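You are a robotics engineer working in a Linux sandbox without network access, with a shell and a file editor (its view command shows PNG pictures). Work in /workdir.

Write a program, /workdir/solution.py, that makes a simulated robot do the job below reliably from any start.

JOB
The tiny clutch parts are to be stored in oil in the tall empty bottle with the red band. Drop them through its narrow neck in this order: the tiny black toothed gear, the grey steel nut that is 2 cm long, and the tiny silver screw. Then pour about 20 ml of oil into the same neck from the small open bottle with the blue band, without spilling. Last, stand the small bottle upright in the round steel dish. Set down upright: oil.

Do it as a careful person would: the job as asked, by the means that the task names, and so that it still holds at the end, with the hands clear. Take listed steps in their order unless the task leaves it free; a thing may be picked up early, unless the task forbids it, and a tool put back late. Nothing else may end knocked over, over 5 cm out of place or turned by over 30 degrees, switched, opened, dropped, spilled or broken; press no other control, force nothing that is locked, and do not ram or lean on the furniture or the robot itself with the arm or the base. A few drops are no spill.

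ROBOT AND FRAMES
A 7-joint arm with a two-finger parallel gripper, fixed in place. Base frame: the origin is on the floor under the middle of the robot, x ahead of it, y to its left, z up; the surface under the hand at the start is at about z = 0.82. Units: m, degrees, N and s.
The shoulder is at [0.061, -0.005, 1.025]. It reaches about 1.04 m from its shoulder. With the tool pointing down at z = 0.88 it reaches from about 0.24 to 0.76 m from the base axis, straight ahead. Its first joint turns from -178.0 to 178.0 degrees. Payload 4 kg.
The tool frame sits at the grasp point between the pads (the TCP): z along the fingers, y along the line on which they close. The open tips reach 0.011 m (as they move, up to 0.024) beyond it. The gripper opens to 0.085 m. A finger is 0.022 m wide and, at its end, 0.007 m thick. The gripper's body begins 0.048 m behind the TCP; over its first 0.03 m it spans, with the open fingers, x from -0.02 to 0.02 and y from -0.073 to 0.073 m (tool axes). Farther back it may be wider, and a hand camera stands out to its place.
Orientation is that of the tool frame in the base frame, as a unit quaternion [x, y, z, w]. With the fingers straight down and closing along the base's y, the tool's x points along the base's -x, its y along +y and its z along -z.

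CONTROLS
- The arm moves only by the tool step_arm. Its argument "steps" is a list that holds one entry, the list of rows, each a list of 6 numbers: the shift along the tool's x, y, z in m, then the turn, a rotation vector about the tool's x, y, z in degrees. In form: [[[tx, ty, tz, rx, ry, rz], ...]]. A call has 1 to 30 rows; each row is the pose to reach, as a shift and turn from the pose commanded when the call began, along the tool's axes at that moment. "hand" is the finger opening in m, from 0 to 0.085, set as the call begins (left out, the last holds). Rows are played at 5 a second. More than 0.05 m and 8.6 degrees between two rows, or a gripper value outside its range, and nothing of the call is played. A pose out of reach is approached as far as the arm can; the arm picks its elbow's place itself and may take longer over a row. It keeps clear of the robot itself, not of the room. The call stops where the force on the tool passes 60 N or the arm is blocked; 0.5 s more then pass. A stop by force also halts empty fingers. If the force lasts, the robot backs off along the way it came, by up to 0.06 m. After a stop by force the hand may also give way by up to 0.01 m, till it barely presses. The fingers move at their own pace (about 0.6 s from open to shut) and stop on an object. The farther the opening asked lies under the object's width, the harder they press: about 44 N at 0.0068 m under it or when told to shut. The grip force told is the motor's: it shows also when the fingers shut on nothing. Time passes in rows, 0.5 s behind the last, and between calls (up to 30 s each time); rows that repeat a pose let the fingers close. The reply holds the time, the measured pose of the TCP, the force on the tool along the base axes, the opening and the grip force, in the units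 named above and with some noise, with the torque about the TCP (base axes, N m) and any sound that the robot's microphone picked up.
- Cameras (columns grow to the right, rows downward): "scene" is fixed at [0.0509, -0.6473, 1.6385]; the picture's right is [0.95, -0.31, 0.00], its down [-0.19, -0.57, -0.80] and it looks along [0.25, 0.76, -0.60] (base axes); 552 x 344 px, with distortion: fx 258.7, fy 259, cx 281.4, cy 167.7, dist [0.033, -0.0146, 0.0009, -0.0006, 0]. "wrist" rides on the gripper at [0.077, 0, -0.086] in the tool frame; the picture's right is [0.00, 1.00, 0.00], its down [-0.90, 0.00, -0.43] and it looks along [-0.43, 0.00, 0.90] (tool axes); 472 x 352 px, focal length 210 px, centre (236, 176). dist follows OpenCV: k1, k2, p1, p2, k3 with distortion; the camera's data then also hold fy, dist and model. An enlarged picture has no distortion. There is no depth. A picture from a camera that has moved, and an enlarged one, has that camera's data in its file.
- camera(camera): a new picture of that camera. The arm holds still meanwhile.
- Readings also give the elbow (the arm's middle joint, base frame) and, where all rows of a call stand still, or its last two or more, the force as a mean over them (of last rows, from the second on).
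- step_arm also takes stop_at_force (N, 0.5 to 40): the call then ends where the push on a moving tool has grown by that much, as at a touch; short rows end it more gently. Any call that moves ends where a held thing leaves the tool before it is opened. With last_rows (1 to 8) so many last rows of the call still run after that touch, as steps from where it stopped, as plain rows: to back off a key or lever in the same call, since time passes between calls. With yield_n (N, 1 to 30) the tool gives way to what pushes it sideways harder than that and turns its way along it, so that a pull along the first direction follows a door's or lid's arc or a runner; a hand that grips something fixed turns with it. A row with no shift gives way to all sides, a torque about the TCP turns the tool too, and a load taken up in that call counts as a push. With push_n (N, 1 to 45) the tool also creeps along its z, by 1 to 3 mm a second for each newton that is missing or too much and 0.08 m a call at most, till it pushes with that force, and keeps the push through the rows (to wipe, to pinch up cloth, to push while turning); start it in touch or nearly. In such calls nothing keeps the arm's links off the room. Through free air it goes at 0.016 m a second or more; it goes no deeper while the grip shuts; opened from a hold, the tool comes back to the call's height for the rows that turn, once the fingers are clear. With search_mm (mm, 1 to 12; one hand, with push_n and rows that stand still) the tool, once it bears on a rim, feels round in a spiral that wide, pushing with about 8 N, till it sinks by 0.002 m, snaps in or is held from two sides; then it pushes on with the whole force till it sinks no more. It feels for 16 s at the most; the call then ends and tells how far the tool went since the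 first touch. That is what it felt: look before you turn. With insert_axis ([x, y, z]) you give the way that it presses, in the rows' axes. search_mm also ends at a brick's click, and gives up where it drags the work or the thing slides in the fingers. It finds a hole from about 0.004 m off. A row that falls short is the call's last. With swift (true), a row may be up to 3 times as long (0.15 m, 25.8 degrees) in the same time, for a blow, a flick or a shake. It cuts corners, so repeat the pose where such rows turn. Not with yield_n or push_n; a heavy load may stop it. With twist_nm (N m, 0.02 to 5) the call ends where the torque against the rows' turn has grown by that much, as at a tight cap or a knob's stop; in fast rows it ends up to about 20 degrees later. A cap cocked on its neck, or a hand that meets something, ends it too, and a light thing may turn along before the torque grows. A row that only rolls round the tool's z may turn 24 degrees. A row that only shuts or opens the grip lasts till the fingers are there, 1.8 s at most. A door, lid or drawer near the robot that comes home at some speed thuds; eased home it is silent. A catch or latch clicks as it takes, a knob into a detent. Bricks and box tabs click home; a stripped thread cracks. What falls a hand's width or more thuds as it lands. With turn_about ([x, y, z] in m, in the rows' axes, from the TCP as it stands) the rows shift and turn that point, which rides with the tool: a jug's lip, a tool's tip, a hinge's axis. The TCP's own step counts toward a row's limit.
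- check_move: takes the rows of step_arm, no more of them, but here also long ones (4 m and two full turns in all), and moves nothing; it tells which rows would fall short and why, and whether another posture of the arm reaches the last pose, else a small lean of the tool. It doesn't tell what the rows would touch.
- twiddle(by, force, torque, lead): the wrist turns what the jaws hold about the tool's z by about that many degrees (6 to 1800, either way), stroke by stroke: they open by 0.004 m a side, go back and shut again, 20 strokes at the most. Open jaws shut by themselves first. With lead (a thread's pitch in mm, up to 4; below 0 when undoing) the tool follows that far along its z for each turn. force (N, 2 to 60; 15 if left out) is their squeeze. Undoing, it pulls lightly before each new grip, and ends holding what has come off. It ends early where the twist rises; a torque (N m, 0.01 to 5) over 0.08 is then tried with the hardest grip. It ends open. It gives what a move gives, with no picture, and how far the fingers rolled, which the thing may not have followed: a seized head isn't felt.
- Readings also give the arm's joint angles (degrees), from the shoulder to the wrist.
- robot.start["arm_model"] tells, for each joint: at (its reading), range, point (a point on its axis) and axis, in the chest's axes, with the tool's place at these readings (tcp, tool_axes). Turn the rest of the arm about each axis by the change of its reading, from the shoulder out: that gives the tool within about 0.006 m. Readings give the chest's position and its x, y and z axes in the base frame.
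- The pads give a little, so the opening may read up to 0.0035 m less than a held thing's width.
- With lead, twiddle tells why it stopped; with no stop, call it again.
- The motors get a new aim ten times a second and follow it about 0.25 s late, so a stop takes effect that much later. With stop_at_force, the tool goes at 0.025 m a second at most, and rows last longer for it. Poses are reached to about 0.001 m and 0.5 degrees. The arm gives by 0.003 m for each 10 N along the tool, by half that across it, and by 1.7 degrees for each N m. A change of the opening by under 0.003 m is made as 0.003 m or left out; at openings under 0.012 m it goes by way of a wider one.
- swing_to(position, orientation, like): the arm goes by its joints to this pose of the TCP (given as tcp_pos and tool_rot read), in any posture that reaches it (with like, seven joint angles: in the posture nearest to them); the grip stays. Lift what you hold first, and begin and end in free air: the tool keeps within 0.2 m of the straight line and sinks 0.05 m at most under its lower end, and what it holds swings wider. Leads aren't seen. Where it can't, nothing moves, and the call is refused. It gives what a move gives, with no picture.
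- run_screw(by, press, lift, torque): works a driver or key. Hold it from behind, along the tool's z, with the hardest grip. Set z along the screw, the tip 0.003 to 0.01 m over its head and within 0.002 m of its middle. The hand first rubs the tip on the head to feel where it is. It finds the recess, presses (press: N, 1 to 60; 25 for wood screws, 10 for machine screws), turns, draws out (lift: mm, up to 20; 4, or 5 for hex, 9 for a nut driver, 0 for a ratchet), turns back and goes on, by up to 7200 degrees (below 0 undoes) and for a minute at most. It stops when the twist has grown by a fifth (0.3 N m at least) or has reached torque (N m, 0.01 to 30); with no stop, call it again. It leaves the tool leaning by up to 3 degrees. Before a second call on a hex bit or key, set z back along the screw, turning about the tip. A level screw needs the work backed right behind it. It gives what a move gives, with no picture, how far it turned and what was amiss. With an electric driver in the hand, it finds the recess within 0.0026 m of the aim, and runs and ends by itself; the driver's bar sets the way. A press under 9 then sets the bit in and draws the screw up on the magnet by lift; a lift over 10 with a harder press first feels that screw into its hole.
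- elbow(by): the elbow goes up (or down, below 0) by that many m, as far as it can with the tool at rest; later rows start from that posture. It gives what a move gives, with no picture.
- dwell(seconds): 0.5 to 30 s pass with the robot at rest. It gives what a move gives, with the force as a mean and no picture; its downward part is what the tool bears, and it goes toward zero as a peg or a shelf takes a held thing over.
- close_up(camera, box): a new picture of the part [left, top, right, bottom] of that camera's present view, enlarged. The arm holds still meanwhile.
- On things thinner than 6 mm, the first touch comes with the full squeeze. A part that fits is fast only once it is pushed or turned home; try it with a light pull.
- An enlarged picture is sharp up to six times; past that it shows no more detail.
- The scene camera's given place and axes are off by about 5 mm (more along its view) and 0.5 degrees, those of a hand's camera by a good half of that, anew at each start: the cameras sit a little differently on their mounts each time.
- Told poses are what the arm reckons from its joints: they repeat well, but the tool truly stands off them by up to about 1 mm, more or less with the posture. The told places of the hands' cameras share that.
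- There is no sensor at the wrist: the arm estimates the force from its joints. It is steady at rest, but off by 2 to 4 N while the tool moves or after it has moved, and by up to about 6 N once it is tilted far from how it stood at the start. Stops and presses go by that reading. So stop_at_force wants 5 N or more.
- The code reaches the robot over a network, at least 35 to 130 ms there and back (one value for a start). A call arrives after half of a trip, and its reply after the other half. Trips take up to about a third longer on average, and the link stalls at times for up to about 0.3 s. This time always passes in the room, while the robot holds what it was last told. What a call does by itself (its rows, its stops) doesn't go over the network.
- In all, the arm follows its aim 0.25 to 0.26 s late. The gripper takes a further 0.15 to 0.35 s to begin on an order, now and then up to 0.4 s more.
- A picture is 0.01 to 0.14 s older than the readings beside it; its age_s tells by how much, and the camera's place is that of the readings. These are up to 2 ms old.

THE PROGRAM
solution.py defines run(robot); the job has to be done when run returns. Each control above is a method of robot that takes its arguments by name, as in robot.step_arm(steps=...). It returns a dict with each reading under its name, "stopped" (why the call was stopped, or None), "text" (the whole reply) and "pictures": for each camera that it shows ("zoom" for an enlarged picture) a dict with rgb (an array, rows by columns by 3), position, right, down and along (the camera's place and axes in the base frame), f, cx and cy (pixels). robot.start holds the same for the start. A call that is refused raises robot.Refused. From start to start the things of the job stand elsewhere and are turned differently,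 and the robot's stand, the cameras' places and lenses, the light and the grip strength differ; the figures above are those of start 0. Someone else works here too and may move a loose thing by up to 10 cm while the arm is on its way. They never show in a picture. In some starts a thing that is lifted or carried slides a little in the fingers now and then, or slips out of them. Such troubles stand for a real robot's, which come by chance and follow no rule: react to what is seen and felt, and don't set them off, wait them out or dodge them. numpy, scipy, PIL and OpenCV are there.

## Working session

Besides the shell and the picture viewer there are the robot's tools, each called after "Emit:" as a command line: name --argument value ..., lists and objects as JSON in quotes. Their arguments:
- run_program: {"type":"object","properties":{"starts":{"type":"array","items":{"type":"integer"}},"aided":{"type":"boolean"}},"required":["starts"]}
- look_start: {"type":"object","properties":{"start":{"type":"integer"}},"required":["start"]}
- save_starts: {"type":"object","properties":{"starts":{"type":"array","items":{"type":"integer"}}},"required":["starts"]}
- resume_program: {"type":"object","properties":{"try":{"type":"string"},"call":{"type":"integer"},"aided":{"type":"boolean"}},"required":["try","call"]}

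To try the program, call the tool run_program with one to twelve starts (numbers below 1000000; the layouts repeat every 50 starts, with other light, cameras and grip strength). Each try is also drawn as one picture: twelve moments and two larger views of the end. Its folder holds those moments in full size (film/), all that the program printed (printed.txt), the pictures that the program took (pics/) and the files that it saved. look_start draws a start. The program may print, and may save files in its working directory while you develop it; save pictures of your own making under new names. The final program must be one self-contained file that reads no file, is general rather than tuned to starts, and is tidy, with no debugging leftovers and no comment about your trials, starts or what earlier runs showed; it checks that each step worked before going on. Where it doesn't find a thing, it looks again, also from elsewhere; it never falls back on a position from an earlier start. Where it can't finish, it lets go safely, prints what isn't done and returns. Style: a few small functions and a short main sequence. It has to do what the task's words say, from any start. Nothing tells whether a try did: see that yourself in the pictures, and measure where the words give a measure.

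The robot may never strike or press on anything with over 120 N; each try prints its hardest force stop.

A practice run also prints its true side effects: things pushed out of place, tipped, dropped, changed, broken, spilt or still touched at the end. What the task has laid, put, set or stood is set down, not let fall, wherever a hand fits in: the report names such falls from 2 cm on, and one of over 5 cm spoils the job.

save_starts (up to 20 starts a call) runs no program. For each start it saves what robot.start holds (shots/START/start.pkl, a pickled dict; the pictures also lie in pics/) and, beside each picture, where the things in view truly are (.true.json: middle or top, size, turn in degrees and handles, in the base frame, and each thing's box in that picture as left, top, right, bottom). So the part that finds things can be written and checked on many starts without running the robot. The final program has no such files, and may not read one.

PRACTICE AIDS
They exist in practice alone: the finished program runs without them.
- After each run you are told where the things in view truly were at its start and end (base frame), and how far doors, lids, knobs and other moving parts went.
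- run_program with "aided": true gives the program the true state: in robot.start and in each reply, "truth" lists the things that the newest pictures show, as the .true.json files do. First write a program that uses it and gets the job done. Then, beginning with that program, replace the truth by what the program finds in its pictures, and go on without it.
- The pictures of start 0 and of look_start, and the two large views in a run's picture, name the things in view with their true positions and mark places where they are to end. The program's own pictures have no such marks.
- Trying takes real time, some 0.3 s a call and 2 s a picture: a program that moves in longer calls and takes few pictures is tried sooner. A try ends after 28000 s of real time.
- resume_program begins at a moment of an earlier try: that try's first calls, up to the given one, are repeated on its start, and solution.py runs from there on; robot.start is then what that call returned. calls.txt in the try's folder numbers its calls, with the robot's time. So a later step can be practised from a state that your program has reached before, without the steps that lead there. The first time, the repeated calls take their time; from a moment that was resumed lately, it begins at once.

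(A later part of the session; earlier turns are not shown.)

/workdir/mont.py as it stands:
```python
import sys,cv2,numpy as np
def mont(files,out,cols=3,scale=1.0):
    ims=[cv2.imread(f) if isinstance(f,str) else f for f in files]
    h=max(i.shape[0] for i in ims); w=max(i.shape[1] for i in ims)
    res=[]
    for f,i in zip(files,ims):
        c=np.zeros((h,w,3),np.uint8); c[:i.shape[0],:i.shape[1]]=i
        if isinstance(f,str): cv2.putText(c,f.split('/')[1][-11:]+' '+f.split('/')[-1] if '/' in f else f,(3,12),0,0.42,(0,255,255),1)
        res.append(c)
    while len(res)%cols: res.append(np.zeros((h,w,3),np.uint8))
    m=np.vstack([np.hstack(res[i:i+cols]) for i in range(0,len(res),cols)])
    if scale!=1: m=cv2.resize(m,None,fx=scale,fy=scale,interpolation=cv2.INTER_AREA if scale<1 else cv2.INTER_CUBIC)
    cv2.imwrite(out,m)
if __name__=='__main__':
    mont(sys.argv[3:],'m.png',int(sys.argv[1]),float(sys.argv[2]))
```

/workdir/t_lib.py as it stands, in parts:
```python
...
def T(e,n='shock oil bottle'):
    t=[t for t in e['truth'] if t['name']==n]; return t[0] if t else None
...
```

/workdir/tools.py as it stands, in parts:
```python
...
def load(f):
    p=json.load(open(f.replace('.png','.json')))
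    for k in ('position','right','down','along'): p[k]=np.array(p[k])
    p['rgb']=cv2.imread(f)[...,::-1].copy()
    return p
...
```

```bash
cd /workdir && cat src/g_oil.py src/h_main.py; cat build.py dev_hook.py dev_fall.py; cat t_lib.py t_mat.py
```

```text
# ---------------------------------------------------------------- the oil bottle

class Hold(namedtuple("Hold", "collar pitch")):
    """The oil bottle in the hand: its band's middle in the tool frame, and the pitch at which it is upright."""

    @property
    def turn(self):
        return Rot.from_euler("y", 90 + self.pitch, degrees=True)

    def point(self, height, forward=0.0):
        return self.collar + self.turn.apply([-forward, 0, height - OIL.top])


def first_hold():
    hold = Hold(np.zeros(3), BOTTLE_PITCH)
    return hold._replace(collar=-hold.point(BOTTLE_GRIP_HEIGHT))


def shoulder_edge(view, hold):
    """How strong an edge the view has where this hold puts the bottle's shoulder."""
    centre = view.tcp + view.tool.apply(hold.point(0.053))
    spokes = circle(centre, [0.0186, 0.0192], view.tool * hold.turn, np.r_[28:73:4, 108:141:4, 220:253:4, 288:333:4])
    step = np.diff(np.log(view.sample(view.rgb, spokes) + 30), axis=1)
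    return np.nan_to_num(np.abs(step).max(-1)).clip(0, 0.2).mean()


def new_hold(view, hold):
    """The hold that the view shows, sought all around the given one; None if the band is not seen."""
    top, turn = view.tcp + view.tool.apply(hold.collar), view.tool * hold.turn
    for lower in (0, 0.01, 0.02, 0.03, 0.04, -0.01):
        for centre in ring_guesses(view, OIL, patch(top - lower * turn.apply(UP), 0.04, turn), 0.2)[:2]:
            seen = hold
            for _ in range(3):
                centre, edge = fit_ring(view, OIL, centre, view.tool * seen.turn)
                holds = [Hold(view.tool.inv().apply(centre - view.tcp), pitch) for pitch in np.arange(0, 85, 0.5)]
                seen = max(holds, key=lambda hold: shoulder_edge(view, hold))
            if len(edge) > 40:
                return seen


def track(arm):
    """Look how the bottle sits in the hand; return the view, and whether it has slid."""
    top = arm.pose.point + arm.pose.turn.apply(arm.hold.collar)
    view = arm.look(top, 2.5)
    centre, edge = fit_ring(view, OIL, top, view.tool * arm.hold.turn)
    slid = len(edge) <= 40 or np.linalg.norm(centre - top) > 0.0012
    if slid or not arm.firm:
        hold = new_hold(view, arm.hold) or new_hold(arm.look(top, 1.4), arm.hold)
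        arm.hold = hold or arm.hold
        arm.firm = hold and abs(hold.pitch - BOTTLE_PITCH) < 22 and np.linalg.norm(hold.point(BOTTLE_GRIP_HEIGHT)) < 0.014
    say("  track", len(edge), 1000 * view.tool.inv().apply(centre - top), 1000 * arm.hold.collar, arm.hold.pitch, slid, "tilt", arm.pose.pitch - arm.hold.pitch, true_tilt())  #DEV
    if not (arm.firm and arm.holding):
        raise Trouble("the oil bottle does not stay in the hand as it was taken")
    return view, slid


def plan_side(arm, hold, foot, others):
    """The pose from the side that has the held bottle stand at `foot`, well clear of the other vessels."""
    options = []
    for turn in range(-105, 106, 10):
        pose = bringing(hold.point(0), foot, bearing(foot) + turn, hold.pitch)
        poses = [pose, pose.backed(0.03), pose.backed(0.06)]
        if reachable(*poses, *(p.at_height(CARRY_HEIGHT) for p in poses)):
            gap = min(room(p, BOTTLE_OPENING, {vessel: arm.places[vessel] for vessel in others}) for p in poses)
            options.append((min(gap, 0.03) - 0.0001 * abs(abs(turn) - 55) - 0.001 * (turn * arm.side < 0), gap, pose))
    _, gap, pose = max(options, key=lambda option: option[0], default=(0, 0, None))
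    say("  side", gap, pose and pose.heading - bearing(foot))  #DEV
    if gap < 0.004:
        raise Trouble("there is no room for the hand beside the oil bottle")
    return pose


def release(arm):
    arm.grip(BOTTLE_OPENING if arm.hold else PART_OPENING)
    arm.hold, arm.firm = None, False
    arm.go(arm.pose.backed(0.06), step=0.012)


def let_go(arm):
    """Put what the fingers hold back where it was taken from, and lift the hand clear."""
    if arm.holding:
        pose = arm.taken_at
        if arm.hold:
            pose = bringing(arm.hold.point(0), arm.places[OIL], pose.heading, arm.hold.pitch)
        if np.linalg.norm(arm.pose.point - arm.taken_at.point) > 0.04:
            arm.travel(pose.shifted(0.04 * UP))
        for height in (0.008, -0.005):
            arm.go(pose.shifted(height * UP), step=0.003, stop_at_force=6)
    if arm.holding or arm.hold:
        release(arm)
    arm.rise()
    arm.swing(viewpoint(arm, MIDDLE, 0.48))


def take_bottle(arm):
    """Take the oil bottle from the side and lift it, unless it is in the hand already."""
    if arm.hold:
        return
    arm.grip(BOTTLE_OPENING)
    check_neighbours(arm, arm.places[OIL])
    place = find_vessel(arm, OIL)
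    pose = plan_side(arm, first_hold(), place, (TALL, DISH))
    arm.travel(pose.backed(0.06).at_height(CARRY_HEIGHT))
    arm.swing(pose.backed(0.06).at_height(CARRY_HEIGHT))
    arm.go(pose.backed(0.06), step=0.03)
    if not sight(arm, OIL, place) or apart(place, arm.places[OIL]) > 0.005:
        raise Trouble("the oil bottle is not where it was")
    arm.taken_at = pose.shifted((arm.places[OIL] - place) / 2)
    arm.go(arm.taken_at, step=0.012)
    arm.grip(0.0)
    say("  gripped bottle", arm.reply["width"], arm.reply["finger_force"])  #DEV
    arm.hold = first_hold()
    if not 0.033 < arm.reply["width"] < 0.041:
        release(arm)
        raise Trouble("the oil bottle was not caught")
    track(arm)
    arm.go(arm.taken_at.shifted(0.03 * UP), step=0.01)
    track(arm)


def oil_in_neck(arm, view):
    """Whether oil has run up the neck far enough to hide the far side of the blue band."""
    centre = view.tcp + view.tool.apply(arm.hold.collar)
    band = circle(centre, OIL.radius - np.array([0.0008, 0.0013, 0.0018]), view.tool * arm.hold.turn, range(0, 360, 2))
    blue = view.sample(blueness(view.rgb), band).mean(1)
    say("    blue", float(blue[85:96].mean() / np.median(blue)))  #DEV
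    return blue[85:96].mean() < 0.15 * np.median(blue)


def tilt_to(arm, heading, *tilts):
    """Tilt the held bottle with its lip over the tall bottle's neck."""
    poses = []
    for tilt in tilts:
        back = np.interp(tilt, [0, 40], [0.04, 0.003])
        height = np.interp(tilt, [0, 40, 60, 90], [0.11, 0.04, 0.015, 0.006])
        lip = arm.places[TALL] + (NECK_TOP + height) * UP - back * toward(heading)
        poses.append(bringing(arm.hold.point(LIP_HEIGHT, LIP_RADIUS), lip, heading, arm.hold.pitch + tilt))
    arm.go(*poses, step=0.02, turn=4)


def dose(arm, heading, tilt):
    """Tilt on until oil shows in the neck, then by as much again as lets the asked amount run out."""
    while arm.last_tilt is None:
        view, slid = track(arm)
        if not slid and oil_in_neck(arm, view):
            arm.last_tilt = tilt + DEGREES_TO_LIP + OIL_ML / ML_PER_DEGREE
            say("  onset", tilt, arm.last_tilt)  #DEV
        elif tilt > 95:
            raise Trouble("no oil comes")
        tilt += -4 if slid else 1
        tilt_to(arm, heading, tilt)
    for tilt in [*np.arange(tilt + 1, arm.last_tilt), *[arm.last_tilt] * 5, *[arm.last_tilt - 11] * 2]:
        track(arm)
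        tilt_to(arm, heading, tilt)
    if oil_in_neck(arm, track(arm)[0]):
        raise Trouble("too little oil has run out")


def pour_oil(arm):
    take_bottle(arm)
    heading = bearing(find_vessel(arm, TALL)) + 85 * arm.side
    level(arm)  #DEV
    try:
        for tilt in (0, 20, 40, 52, 62):
            track(arm)
            tilt_to(arm, heading, tilt)
            aim = arm.places[TALL]
            if tilt >= 40 and not (sight(arm, TALL, aim) and apart(aim, arm.places[TALL]) < 0.004):
                raise Trouble("the tall bottle is not where it was")
        dose(arm, heading, tilt)
    finally:
        if arm.holding:
            tilt_to(arm, heading, *(tilt for tilt in (60, 40) if tilt < arm.pose.pitch - arm.hold.pitch), 0)
    level(arm)  #DEV


def stand_in_dish(arm):
    take_bottle(arm)
    foot = find_vessel(arm, DISH) + DISH_FLOOR * UP
    arm.travel(plan_side(arm, arm.hold, foot, [TALL]).shifted(0.07 * UP))
    for height in (0.012, -0.01):
        track(arm)
        pose = plan_side(arm, arm.hold, foot, [TALL])
        arm.go(pose.shifted(height * UP), step=0.003, stop_at_force=6)
    say("  set", 1000 * (arm.pose.point - pose.point), arm.reply["stopped"])  #DEV
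    if arm.pose.point[2] > pose.point[2] + 0.007:
        raise Trouble("something is under the oil bottle")
    arm.places[OIL] = arm.places[DISH]
    release(arm)
    if apart(find_vessel(arm, OIL), find_vessel(arm, DISH)) > 0.022:
        raise Trouble("the oil bottle does not stand in the dish")


# ---------------------------------------------------------------- the job

def attempt(arm, step):
    """Run a step until it works; return what went wrong last, or None."""
    problem = None
    for _ in range(4):
        try:
            if problem and not (arm.firm and arm.holding):
                let_go(arm)
            return step(arm)
        except (Trouble, arm.robot.Refused) as trouble:
            say("TROUBLE", trouble)  #DEV
            problem = trouble
    return problem


def run(robot):
    arm = Arm(robot)
    steps = [("find the bottles and the dish", survey),
             ("drop in the gear", lambda arm: store_part(arm, GEAR)),
             ("drop in the nut", lambda arm: store_part(arm, NUT)),
             ("drop in the screw", lambda arm: store_part(arm, SCREW)),
             ("pour the oil", pour_oil),
             ("stand the oil bottle in the dish", stand_in_dish)]
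    for number, (name, step) in enumerate(steps):
        say("STEP", name, arm.reply["clock"])  #DEV
        problem = attempt(arm, step)
        if problem:
            attempt(arm, let_go)
            print(f"Stopped, as {problem}. Not done: {', '.join(name for name, _ in steps[number:])}.")
            return
import sys,glob,re
core=''.join(open(f).read() for f in sorted(glob.glob('src/*.py')))
if len(sys.argv)>1 and sys.argv[1]=='final':
    core=''.join(l for l in core.splitlines(True) if not l.rstrip().endswith('#DEV'))
else:
    core+=''.join('\n\n'+open(f).read() for f in sys.argv[1:])+open('dev_hook.py').read()
open('solution.py','w').write(core); compile(core,'solution.py','exec'); print(len(core.splitlines()),'lines')


# ================= practice harness (not part of the final program)
import pickle, traceback, builtins, inspect
LOG, OUT, TR = [], [], {}
def say(*a):
    OUT.append(' '.join(np.array2string(np.array(x),precision=4,suppress_small=True,max_line_width=200) if isinstance(x,np.ndarray) else (f'{x:.4g}' if isinstance(x,float) else str(x)) for x in a))
def where():
    return '<'.join(f.function for f in inspect.stack(0)[2:8] if f.function not in ('call','look','move','go','run','<genexpr>','<listcomp>','<lambda>'))
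TRUE_NAMES={'tall bottle':'fuel bottle','oil bottle':'shock oil bottle','dish':'steel parts dish'}
def miss(name,p):
    t=TR.get(TRUE_NAMES[name]); return (1000*(p[:2]-t['centre'][:2])).round(1) if t and t['centre'] else ''
def nearest(p):
    ts=[t for t in TR.values() if t['centre']]
    if not ts: return ''
    t=min(ts,key=lambda t:apart(t['centre'],p)); return f"{t['name']} {1000*apart(t['centre'],p):.1f}"
def true_tilt(): return TR.get('shock oil bottle',{}).get('tilt')
def inhand(arm):
    ts=[TR[n] for n in ('pinion gear','clutch nut','clutch screw') if n in TR and TR[n]['centre']]
    if not ts: return ''
    t=min(ts,key=lambda t:np.linalg.norm(arm.pose.point-t['centre'])); return f"{t['name']} off neck {(1000*(np.array(t['centre'])-TR['fuel bottle']['centre'])).round(1)}"
OIL_RADIUS=0.0178
def yellowness(rgb):
    return (rgb[..., :2].mean(-1) - rgb[..., 2]) / (rgb[..., 1] + rgb[..., 2] + 40)


def level(arm):
    """The oil in the held bottle in ml, from the width of its surface while the bottle is upright."""
    track(arm)
    arm.travel(viewpoint(arm, arm.places[TALL]))
    arm.wait(1.5)
    view, _ = track(arm)
    image, turn = yellowness(cv2.GaussianBlur(view.rgb, (0, 0), 0.8)), view.tool * arm.hold.turn
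    levels, sides, edges = np.arange(0.008, 0.057, 0.00025), np.r_[50:105:2, -50:-105:-2], []
    for level in levels:
        centre = view.tcp + view.tool.apply(arm.hold.point(level))
        inside, outside = view.sample(image, circle(centre, OIL_RADIUS + np.array([-0.0003, 0.0003]), turn, sides)).T
        edges.append(np.clip(np.nan_to_num(inside - outside), -0.05, 0.05).mean())
    edges=np.array(edges); k=np.flatnonzero(edges>0.6*edges.max())[-1]
    while k>0 and edges[k-1]>=edges[k]: k-=1
    say("LEVEL", 1000 * levels[np.argmax(edges)], float(max(edges)), 'outer', 1000*levels[k])


class Spy:
    def __init__(s, robot):
        s.r=robot; s.start=robot.start; s.Refused=robot.Refused; s.last=robot.start; s.n=0; s.tag=''
        for t in robot.start.get('truth',[]): TR[t['name']]=t
    def __getattr__(s, name):
        def call(**kw):
            s.n+=1
            r=getattr(s.r,name)(**kw)
            if 'tcp_pos' in r: s.last=r
            if r.get('stopped'): say('  STOP',s.n,where(),r['stopped'][:70],r.get('tcp_pos'))
            if r.get('heard'): say('  heard',s.n,r['heard'])
            for t in r.get('truth',[]) if r.get('pictures') else []:
                o=TR.get(t['name'])
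                if o and o['centre'] and t['centre'] and t['name'] in ('fuel bottle','shock oil bottle','steel parts dish','pinion gear','clutch nut','clutch screw') and max(t['centre'][2],o['centre'][2])<0.906 and abs(t['centre'][2]-o['centre'][2])<0.008 and apart(o['centre'],t['centre'])>0.003: say('  MOVED',s.n,t['name'],o['centre'],t['centre'])
                TR[t['name']]=t
            if r.get('pictures'):
                LOG.append(dict(tag=s.tag or where(),n=s.n,pic=list(r['pictures'].values())[0],truth=r.get('truth',[]),p=np.array(s.last['tcp_pos']),q=s.last['tool_rot'],clock=s.last['clock'],width=s.last['width'],joints=s.last['joint angles'],error=ARM[0].error.copy() if ARM else None))
            return r
        return call
ARM=[]
def _wait(self,seconds): self.reply=self.robot.dwell(seconds=seconds)
Arm.wait=_wait
_init=Arm.__init__
def _spy_init(self,robot): _init(self,robot); ARM[:]=[self]
Arm.__init__=_spy_init
_run=globals().get('dev_main') or run
def run(robot):
    spy=Spy(robot)
    try: _run(spy)
    except Exception: say(traceback.format_exc())
    finally:
        say('end',spy.n,spy.last['clock'])
        pickle.dump(LOG,open('log.pkl','wb')); open('log.txt','w').write('\n'.join(OUT)+'\n')
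_drop=drop; _n={}
def drop(arm,spot):
    k=_n[len(_done)]=_n.get(len(_done),0)+1
    if k>3: _drop(arm,spot); _done.append(1); return
    rng=np.random.default_rng(len(OUT))
    while True:
        p=np.r_[rng.uniform(0.4,0.58),rng.uniform(-0.15,0.15),TABLE]
        if min(apart(p,q) for q in arm.places.values())>0.075: break
    arm.travel(Pose(p,bearing(p),90).at_height(SAFE_HEIGHT))
    back=Rot.from_quat(arm.reply['tool_rot']).inv(); d=back.apply(0.025*toward(bearing(p)+200))
    arm.reply=arm.robot.step_arm(steps=[[[*(d*i),0,0,0] for i in (1,2,3,4,4)]],hand=PART_OPENING); say('FALL',p)
    raise Trouble('let fall')
_done=[]
def dev_main(robot):
    arm=Arm(robot); attempt(arm,survey)
    for part in (GEAR,NUT,SCREW):
        say('STEP',part.name); say('RESULT',attempt(arm,lambda arm: store_part(arm,part)))
        if len(_done)<1+(GEAR,NUT,SCREW).index(part): _done.append(0)
import glob
exec(''.join(open(f).read() for f in sorted(glob.glob('src/*.py'))))
def say(*a): pass
true_tilt=miss=nearest=inhand=say
from tools import *
from tools import log as getlog
np.set_printoptions(precision=4,suppress=True,linewidth=200)
def V(e): return View(e['pic'],e['p'],e['error'])
def T(e,n='shock oil bottle'):
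    t=[t for t in e['truth'] if t['name']==n]; return t[0] if t else None
POURS=['015_start7','015_start26','016_start26','016_start19']
from t_lib import *
import t_lib,sys,collections,inspect
from multiprocessing import Pool
src=open('src/d_parts.py').read()
NS={}
for A in (0.012,0.02,0.03):
    ns=dict(vars(t_lib)); exec(src.replace('> 0.012 ** 2',f'> {A} ** 2'),ns); NS[A]=ns
NAMES={'gear':'pinion gear','nut':'clutch nut','screw':'clutch screw'}
def job(r):
    L=getlog(r); C=collections.Counter(); last={}
    for e in L:
        for t in e['truth']:
            if t['centre']: last[t['name']]=t
        if not (e['tag'].startswith('guesses<search<find_part') or e['tag'].startswith('find_part')): continue
        step=0.0004 if e['tag'].startswith('gu') else 0.0002; v=V(e)
        for A,ns in NS.items():
            B=list(ns['blobs'](v,step,(0.0045,0.028)))
            for part in (ns['GEAR'],ns['NUT'],ns['SCREW']):
                t=last.get(NAMES[part.name])
                for b in B:
                    if part.lengths[0]<b.length<part.lengths[1] and (step>0.0003 or part.grips(b)):
                        C[(step,part.name,bool(t and apart(t['centre'],b.point)<0.006),A)]+=1
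    return C
if __name__=='__main__':
    with Pool(2) as p: C=sum(p.map(job,sorted(sum((glob.glob(f'runs/{a}*') for a in sys.argv[1:]),[]))),collections.Counter())
    for k in sorted({k[:3] for k in C}): print(k,[C[k+(A,)] for A in NS])
```

```bash
cd /workdir && cat tools.py t_show.py t_sum.py; ls runs | tail -30; cat runs/028_start74/log.txt | cut -c1-190 | tail -60
```

```text
import json,cv2,numpy as np,glob,pickle
from mont import mont
def load(f):
    p=json.load(open(f.replace('.png','.json')))
    for k in ('position','right','down','along'): p[k]=np.array(p[k])
    p['rgb']=cv2.imread(f)[...,::-1].copy()
    return p
def log(run): return pickle.load(open(glob.glob(f'runs/{run}*/log.pkl')[0] if '/' not in run else run+'/log.pkl','rb'))
def lab(e,txt=None):
    im=np.ascontiguousarray(e['pic']['rgb'][...,::-1]); cv2.putText(im,txt or e['tag'],(3,14),0,0.5,(0,255,255),1); return im
from t_lib import *
import sys
run=sys.argv[1]; tags=sys.argv[2].split(','); cols=int(sys.argv[3]) if len(sys.argv)>3 else 3
L=getlog('runs/'+run)
ims=[lab(e,f"{e.get('n','')} {e['tag']}") for e in L if any(e['tag']==t or (t.endswith('*') and e['tag'].startswith(t[:-1])) or str(e.get('n',''))==t for t in tags)]
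mont(ims,'m.png',cols,float(sys.argv[4]) if len(sys.argv)>4 else 1.0)
import sys,re,glob
from t_lib import *
for r in sorted(sum((glob.glob(f'runs/{a}*') for a in sys.argv[1:]),[])):
    txt=open(r+'/log.txt').read(); L=getlog(r); last={}
    for e in L:
        for t in e['truth']:
            if t['centre']: last[t['name']]=t
    ins=[]
    if 'fuel bottle' in last:
        F=last['fuel bottle']['centre']
        ins=[f"{1000*apart(last[n]['centre'],F):.0f}/{1000*(last[n]['centre'][2]-TABLE):.0f}" for n in ('pinion gear','clutch nut','clutch screw') if n in last]
    lv=[(float(a),float(b)) for a,b in re.findall(r'LEVEL (\S+) \S+ outer (\S+)',txt)]
    print(r[5:],'parts',ins,'levels',lv,'ml',round(lv[0][1]-lv[-1][1],1) if lv else None,'onset',re.findall(r'onset (\S+)',txt),'thuds',txt.count('thud'),'slides',len(re.findall(r'track.*True',txt)),'cal',re.findall(r'calibration.*\] (\S+ \d)',txt),txt.splitlines()[-1])
    for l in txt.splitlines():
        if re.search('trouble|TROUBLE|MOVED|Error|STOP(?!.*(set_down|stand_in_dish))',l): print('     ',l[:150])
024_start20
024_start21
024_start23
024_start24
024_start25
024_start26
024_start28
024_start29
024_start52
024_start53
024_start55
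024_start72
025_start20
025_start21
025_start23
025_start9
026_start20
026_start21
026_start23
026_start9
027_start0
027_start28
027_start7
027_start78
028_start50
028_start60
028_start64
028_start67
028_start71
028_start74
  pinch -22.44 90 0 0.005337 0.05894
  gripped nut 0.0099 20.8 [ 0.2536  0.0142 -0.6   ] [0.2, -0.1, 0.9]
  heard 223 thud
FALL [0.4085 0.0055 0.82  ]
  trouble let fall
  MOVED 225 clutch nut [0.442, -0.016, 0.824] [0.284, -0.021, 0.824]
  blob nut [ 0.2113 -0.1085] 9.1 7.7 [2.18 0.01 0.54] False clutch nut 113.7
  blob nut [ 0.2438 -0.0548] 8.3 7.9 [1.69 0.01 0.51] False clutch nut 52.5
  blob nut [ 0.2114 -0.1754] 9.8 7.6 [1.72 0.01 0.58] False fuel bottle 164.6
  blob nut [0.2681 0.0547] 13.4 2.7 [0.81 0.02 1.01] False clutch nut 77.3
  blob nut [0.5804 0.0673] 9 5.6 [1.74 0.04 1.03] False clutch screw 1.4
  blob nut [0.5803 0.0673] 8.8 6.2 [1.67 0.04 1.02] False clutch screw 1.3
  blob nut [ 0.5211 -0.3366] 9.1 4.1 [1.77 0.1  0.99] False steel parts dish 56.4
  blob nut [ 0.6927 -0.0158] 11.1 10.9 [2.13 0.   0.39] False thrust ring 0.7
  blob nut [ 0.6927 -0.016 ] 11.2 10.9 [2.15 0.   0.39] False thrust ring 0.7
  blob nut [0.6687 0.135 ] 24.3 3.8 [2.25 0.03 1.08] False front belt pulley 3.1
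  blob nut [0.6691 0.1355] 24.1 4.2 [2.03 0.04 1.11] False front belt pulley 2.5
  blob nut [0.6432 0.2218] 10.3 8.6 [0.79 0.03 0.94] False front left suspension arm 34.0
  blob nut [ 0.6758 -0.5409] 19.4 4.6 [0.71 0.05 1.03] False bench scale tare button 27.7
  blob nut [ 0.6964 -0.5185] 9.8 8.2 [1.59 0.01 1.  ] False bench scale tare button 2.8
TROUBLE the nut was not found
  blob nut [0.2636 0.0735] 26.8 2.5 [0.81 0.01 1.  ] False clutch nut 96.7
  blob nut [ 0.2087 -0.1015] 8.6 7.7 [2.21 0.01 0.55] False clutch nut 110.3
  blob nut [ 0.2411 -0.0478] 8 7.7 [1.73 0.01 0.52] False clutch nut 50.6
  blob nut [0.5804 0.0676] 8.6 5.6 [1.78 0.04 1.04] False clutch screw 1.7
  blob nut [ 0.2094 -0.1688] 9.8 7.5 [1.97 0.01 0.55] False clutch nut 165.5
  blob nut [0.2417 0.0188] 8.1 7.8 [1.83 0.01 0.53] False clutch nut 58.1
  blob nut [0.2661 0.0623] 21.2 2.6 [0.83 0.01 1.01] False clutch nut 85.2
  blob nut [0.2135 0.1509] 8.6 7.7 [1.63 0.01 0.58] False clutch nut 185.8
  blob nut [0.2639 0.1404] 25.4 2.6 [0.77 0.01 1.  ] False clutch nut 162.7
  blob nut [0.5804 0.0675] 9 6.2 [1.73 0.04 1.02] False clutch screw 1.5
  blob nut [ 0.6927 -0.0158] 11.2 10.9 [2.14 0.   0.39] False thrust ring 0.7
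  blob nut [ 0.6929 -0.0158] 11.2 10.9 [2.16 0.   0.39] False thrust ring 0.9
  blob nut [0.6687 0.1351] 24 3.8 [2.22 0.06 1.08] False front belt pulley 3.0
  blob nut [0.6896 0.1021] 11.4 5.2 [1.58 0.09 1.08] False exhaust coupler 20.9
  blob nut [0.6688 0.1359] 24.4 4.2 [2.03 0.05 1.13] False front belt pulley 2.5
  blob nut [0.6671 0.1375] 23.5 4 [1.88 0.03 1.13] False front belt pulley 3.9
  blob nut [0.6427 0.2226] 10.1 9.2 [0.82 0.03 0.95] False front left suspension arm 34.9
  blob nut [0.7267 0.2307] 22.7 12.2 [1.04 0.03 1.02] True front right suspension arm 5.6
  sight oil bottle 1 [1.0079] 90 [0.4 0.5] 0.6
  pinch 82.7 87 -0.004 -0.001977 0.1524
  trouble the arm did not get where it was sent
TROUBLE the arm did not get where it was sent
TROUBLE what the fingers held slipped out
  blob nut [0.6978 0.2515] 9.6 2.5 [2.68 0.03 1.02] False front right suspension arm 23.3
  blob nut [0.7214 0.2556] 27.3 12 [1.35 0.03 0.83] True front right suspension arm 13.8
  blob nut [0.7227 0.2358] 23.2 12.6 [1.14 0.06 1.08] True front right suspension arm 7.2
  sight oil bottle 1 [1.0081] 90 [0.2 0.4] 0.8
  pinch 83.81 87 -0.006 -0.001499 0.1459
  trouble the arm did not get where it was sent
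TROUBLE the arm did not get where it was sent
RESULT the arm did not get where it was sent
STEP screw
  STOP 455 play<rise<travel<search<find_part stopped in row 3: the held thing left the tool; the commanded pose is  [0.721, 0.2392, 0.9073]
TROUBLE what the fingers held slipped out
TROUBLE the arm did not get where it was sent
TROUBLE the arm did not get where it was sent
TROUBLE the arm did not get where it was sent
RESULT the arm did not get where it was sent
end 464 772.2
```

```bash
cd /workdir && grep -h "drop 0" runs/028_*/log.txt | grep nut; grep -n "nut" runs/028_start64/log.txt | cut -c1-200; python - <<'E'
import json,glob
f=sorted(glob.glob('shots/*/*.true.json')+glob.glob('shots/*/pics/*.true.json'))
print(len(f),f[:2])
d=json.load(open(f[0]))
for t in (d if isinstance(d,list) else d.get('things',d)): print(t)
E
```

```text
  drop 0.008 clutch nut off neck [ 0.  0. 93.]
  drop 0.0101 clutch nut off neck [ 2. -2. 92.]
  drop 0.0101 clutch nut off neck [-2.  0. 92.]
  drop 0.0077 clutch nut off neck [ 1.  0. 92.]
  drop 0.0076 clutch nut off neck [ 0.  0. 93.]
56:STEP nut
57:  blob nut [ 0.456  -0.3535] 17.3 6.2 [1.28 0.09 0.79] False steel parts dish 56.0
58:  blob nut [ 0.472  -0.3376] 16.1 6.6 [1.1  0.05 0.96] False steel parts dish 55.8
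59:  blob nut [0.5298 0.0674] 8.8 5.6 [1.77 0.03 1.03] False clutch screw 1.5
60:  blob nut [ 0.6422 -0.0155] 11.6 11.1 [2.07 0.   0.4 ] False thrust ring 0.6
61:  blob nut [ 0.6421 -0.0154] 11.9 11.1 [2.09 0.   0.4 ] False thrust ring 0.6
62:  blob nut [0.6181 0.055 ] 10.9 10.2 [1.49 0.03 1.07] True clutch nut 0.9
65:  gripped nut 0.0086 26.8 [ 0.3916  0.5891 -0.2   ] [0.5, 0.1, 0.8]
69:  MOVED 225 clutch nut [0.619, 0.055, 0.83] [0.388, -0.054, 0.824]
70:  blob nut [ 0.3875 -0.0548] 21.9 11.8 [0.85 0.12 1.59] True clutch nut 1.0
73:  gripped nut 0.0101 26.5 [ 0.3191 -0.1524 -0.4   ] [0.7, 0.8, 0.3]
77:  MOVED 251 clutch nut [0.388, -0.054, 0.824] [0.513, -0.086, 0.824]
78:  blob nut [ 0.5123 -0.0846] 21.5 8.9 [0.79 0.07 2.13] True clutch nut 1.6
81:  gripped nut 0.0101 26.7 [-0.1682 -0.4048  0.3   ] [0.7, -0.2, 0.0]
85:  MOVED 277 clutch nut [0.513, -0.086, 0.824] [0.369, -0.155, 0.824]
86:  blob nut [ 0.3693 -0.1528] 21.3 11.2 [0.99 0.07 1.16] True clutch nut 2.2
89:  gripped nut 0.0101 27 [ 0.103  -0.1138 -0.2   ] [0.8, 0.9, 1.4]
91:  drop 0.0101 clutch nut off neck [-2.  0. 92.]
60 ['shots/0/pics/000_scene.true.json', 'shots/0/pics/000_wrist.true.json']
{'name': 'fuel bottle', 'centre': [0.377, -0.053, 0.904], 'size': [0.068, 0.068, 0.168], 'yaw': -76.0, 'tilt': 0, 'foot_top_z': [0.82, 0.988], 'box': [303, 204, 323, 244]}
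{'name': 'shock oil bottle', 'centre': [0.348, 0.44, 0.864], 'size': [0.038, 0.038, 0.088], 'yaw': 131.0, 'tilt': 0, 'foot_top_z': [0.82, 0.908], 'box': [265, 154, 272, 170]}
{'name': 'steel parts dish', 'centre': [0.549, -0.203, 0.832], 'size': [0.116, 0.113, 0.025], 'yaw': -93.0, 'tilt': 0, 'foot_top_z': [0.82, 0.845], 'box': [356, 240, 390, 269]}
{'name': 'front foam wheel', 'centre': [0.616, 0.273, 0.85], 'size': [0.061, 0.061, 0.026], 'yaw': -57.0, 'tilt': 90, 'foot_top_z': [0.819, 0.881], 'box': [322, 166, 335, 178]}
{'name': 'exhaust coupler', 'centre': [0.655, 0.215, 0.833], 'size': [0.018, 0.018, 0.027], 'yaw': -90.0, 'tilt': 0, 'foot_top_z': [0.82, 0.847], 'box': [338, 177, 343, 183]}
{'name': 'front left suspension arm', 'centre': [0.652, 0.289, 0.841], 'moves': 'turns', 'axis': [-0.55, 0.84, 0.0], 'pivot': [0.664, 0.304, 0.831], 'now': -0.0, 'shut_open': [0.0, 4.0]}
{'name': 'front belt pulley', 'centre': [0.671, 0.237, 0.842], 'moves': 'turns', 'axis': [0.84, 0.55, 0.0], 'pivot': [0.671, 0.237, 0.842], 'now': 1.4, 'shut_open': [0.0, 360.0]}
{'name': 'exhaust coupler', 'centre': [0.668, 0.2, 0.833], 'size': [0.018, 0.018, 0.027], 'yaw': -90.0, 'tilt': 0, 'foot_top_z': [0.82, 0.847], 'box': [342, 178, 346, 185]}
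{'name': 'exhaust coupler', 'centre': [0.681, 0.183, 0.833], 'size': [0.018, 0.018, 0.027], 'yaw': -90.0, 'tilt': 0, 'foot_top_z': [0.82, 0.847], 'box': [346, 180, 351, 186]}
```

```bash
cd /workdir && ls runs/028_start74; sed -n '330,470p' runs/028_start74/calls.txt | cut -c1-230 | head -120; cat runs/028_start74/printed.txt | tail -20 | cut -c1-400
```

```text
calls.txt
film
film.png
log.pkl
log.txt
pics
printed.txt
solution.py
330 559.7 s close_up
331 560.9 s step_arm
332 567.5 s step_arm
333 568.9 s step_arm
334 568.9 s close_up
335 575.9 s step_arm
336 578.1 s step_arm
337 578.1 s close_up
338 579.7 s step_arm
339 586.2 s step_arm
340 588.0 s step_arm
341 588.1 s close_up
342 589.7 s step_arm
343 590.7 s step_arm
344 593.4 s swing_to
345 595.8 s step_arm
346 595.9 s close_up
347 598.2 s step_arm
348 598.3 s close_up
349 600.8 s step_arm
350 600.8 s close_up
351 603.2 s step_arm
352 603.3 s close_up
353 605.8 s step_arm
354 605.8 s close_up
355 608.2 s step_arm
356 608.3 s close_up
357 610.7 s step_arm
358 610.8 s close_up
359 613.2 s step_arm
360 613.2 s close_up
361 616.9 s step_arm
362 616.9 s close_up
363 619.4 s step_arm
364 619.4 s close_up
365 623.0 s step_arm
366 623.1 s close_up
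367 625.6 s step_arm
368 625.6 s close_up
369 628.1 s step_arm
370 628.1 s close_up
371 632.0 s step_arm
372 632.0 s close_up
373 634.5 s step_arm
374 634.5 s close_up
375 636.9 s step_arm
376 637.0 s close_up
377 640.6 s step_arm
378 640.7 s close_up
379 644.3 s step_arm
380 644.4 s close_up
381 648.0 s step_arm
382 648.0 s close_up
383 650.4 s step_arm
384 650.5 s close_up
385 654.3 s step_arm
386 654.4 s close_up
387 659.2 s step_arm
388 659.2 s close_up
389 661.7 s step_arm
390 661.7 s close_up
391 666.3 s step_arm
392 666.4 s close_up
393 668.9 s step_arm
394 668.9 s close_up
395 671.3 s step_arm
396 671.4 s close_up
397 676.2 s step_arm
398 676.2 s close_up
399 679.9 s step_arm
400 679.9 s close_up
401 682.4 s step_arm
402 682.4 s close_up
403 684.8 s step_arm
404 684.9 s close_up
405 687.3 s step_arm
406 687.4 s close_up
407 689.9 s step_arm
408 689.9 s close_up
409 693.5 s step_arm
410 693.5 s close_up
411 697.2 s step_arm
412 697.2 s close_up
413 699.8 s step_arm
414 699.9 s close_up
415 702.3 s step_arm
416 702.3 s close_up
417 704.7 s step_arm
418 704.8 s close_up
419 707.2 s step_arm
420 707.3 s close_up
421 709.6 s step_arm
422 709.7 s close_up
423 712.1 s step_arm
424 712.2 s close_up
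425 714.6 s step_arm
426 714.6 s close_up
427 717.0 s step_arm
428 717.1 s close_up
429 719.5 s step_arm
430 719.5 s close_up
431 721.1 s step_arm
432 725.5 s step_arm
433 726.5 s step_arm
434 728.1 s step_arm
435 730.5 s step_arm
436 731.8 s step_arm
437 732.8 s step_arm
438 736.8 s swing_to
439 740.3 s step_arm
440 740.4 s close_up
441 742.9 s step_arm
442 743.0 s close_up
443 745.4 s step_arm
444 745.5 s close_up
445 747.9 s step_arm
446 747.9 s close_up
447 750.3 s step_arm
448 750.4 s close_up
449 752.7 s step_arm
```

```bash
cd /workdir && for f in runs/02[2-8]_*/log.txt; do grep -h "pinch" $f | awk -v f=$f '{print $5, $3, $4, $6, f}'; done | sort -g | head -30; python - <<'E'
from t_lib import *
L=getlog('runs/028_start74')
for e in L[-12:]: print(e['n'],e['tag'],e['p'],e['width'],e['joints'])
for e in L:
    t=T(e,'clutch nut')
    if t: print(t); break
E
```

```text
-0.001977 87 -0.004 0.1524 runs/028_start74/log.txt
-0.001499 87 -0.006 0.1459 runs/028_start74/log.txt
0.0003 90 0.004 0.1831 runs/022_start16/log.txt
0.0003 90 0.004 0.1988 runs/022_start4/log.txt
0.0003 90 0.004 0.2206 runs/027_start0/log.txt
0.00042 90 0.004 0.1435 runs/024_start52/log.txt
0.0006 90 0.004 0.1005 runs/027_start78/log.txt
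0.0006 90 0.004 0.1538 runs/024_start53/log.txt
0.0006 90 0.004 0.1762 runs/024_start55/log.txt
0.0006 90 0.004 0.1877 runs/028_start60/log.txt
0.0006 90 0.004 0.242 runs/022_start17/log.txt
0.0006 90 0.006 0.08468 runs/027_start78/log.txt
0.0006 90 0.006 0.153 runs/024_start55/log.txt
0.0006 90 0.006 0.1737 runs/022_start16/log.txt
0.0006 90 0.006 0.2047 runs/022_start4/log.txt
0.0006 90 0.006 0.2796 runs/028_start71/log.txt
0.0006591 90 0.006 0.1403 runs/024_start26/log.txt
0.0006591 90 0.006 0.1444 runs/022_start2/log.txt
0.0006591 90 0.006 0.1857 runs/024_start20/log.txt
0.0006591 90 0.006 0.2168 runs/022_start17/log.txt
0.00084 90 0.004 0.1801 runs/024_start29/log.txt
0.00084 90 0.006 0.1393 runs/022_start14/log.txt
0.00084 90 0.006 0.1505 runs/024_start23/log.txt
0.00084 90 0.006 0.2396 runs/028_start67/log.txt
0.0009 90 0.004 0.1764 runs/022_start5/log.txt
0.0009 90 0.004 0.1881 runs/022_start10/log.txt
0.0009 90 0.004 0.2167 runs/022_start12/log.txt
0.0009 90 0.006 0.08448 runs/024_start28/log.txt
0.0009 90 0.006 0.08808 runs/024_start72/log.txt
0.0009 90 0.006 0.143 runs/024_start53/log.txt
420 find_part<store_part<attempt<dev_main [0.6255 0.2357 1.0533] 0.0148 [19.2, 46.2, -11.3, 36.0, 8.4, 98.2, -3.3]
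422 find_part<store_part<attempt<dev_main [0.6582 0.2043 1.0533] 0.0148 [16.5, 51.5, -10.3, 25.3, 8.0, 103.7, -1.7]
424 sight<find_vessel<check_neighbours<pick<store_part [0.4622 0.2939 1.0534] 0.0148 [25.2, 27.6, -18.5, 70.3, 8.4, 83.4, -6.7]
426 views_of<pick<store_part<attempt [0.6546 0.2059 1.0541] 0.0148 [16.5, 50.3, -11.0, 27.6, 8.6, 102.3, -2.4]
428 views_of<pick<store_part<attempt [0.6235 0.299  1.0534] 0.0148 [25.9, 53.3, -11.2, 21.4, 9.4, 105.7, -2.2]
430 views_of<pick<store_part<attempt [0.6873 0.1129 1.0532] 0.0148 [8.4, 53.2, -9.0, 21.5, 7.4, 105.7, -1.6]
440 guesses<search<find_part<store_part [0.6559 0.2041 1.0525] 0.0151 [17.8, 50.4, -4.6, 27.1, 3.7, 102.7, -1.2]
442 find_part<store_part<attempt<dev_main [0.6474 0.2126 1.0542] 0.0151 [18.8, 48.5, -4.7, 30.6, 4.0, 100.7, -1.4]
444 sight<find_vessel<check_neighbours<pick<store_part [0.4609 0.2932 1.0539] 0.0151 [29.5, 26.7, -10.8, 70.8, 4.8, 83.0, -3.7]
446 views_of<pick<store_part<attempt [0.6518 0.2108 1.0527] 0.0151 [18.4, 49.6, -4.5, 28.6, 3.5, 101.8, -0.7]
448 views_of<pick<store_part<attempt [0.6183 0.3029 1.0537] 0.0151 [27.3, 51.8, -5.3, 24.1, 4.2, 104.1, -1.1]
450 views_of<pick<store_part<attempt [0.6843 0.1178 1.0532] 0.0151 [10.0, 52.5, -3.1, 22.6, 2.5, 105.3, -0.5]
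{'name': 'clutch nut', 'centre': [0.669, 0.054, 0.83], 'size': [0.011, 0.011, 0.02], 'yaw': -80.0, 'tilt': 0, 'foot_top_z': [0.82, 0.84]}
```

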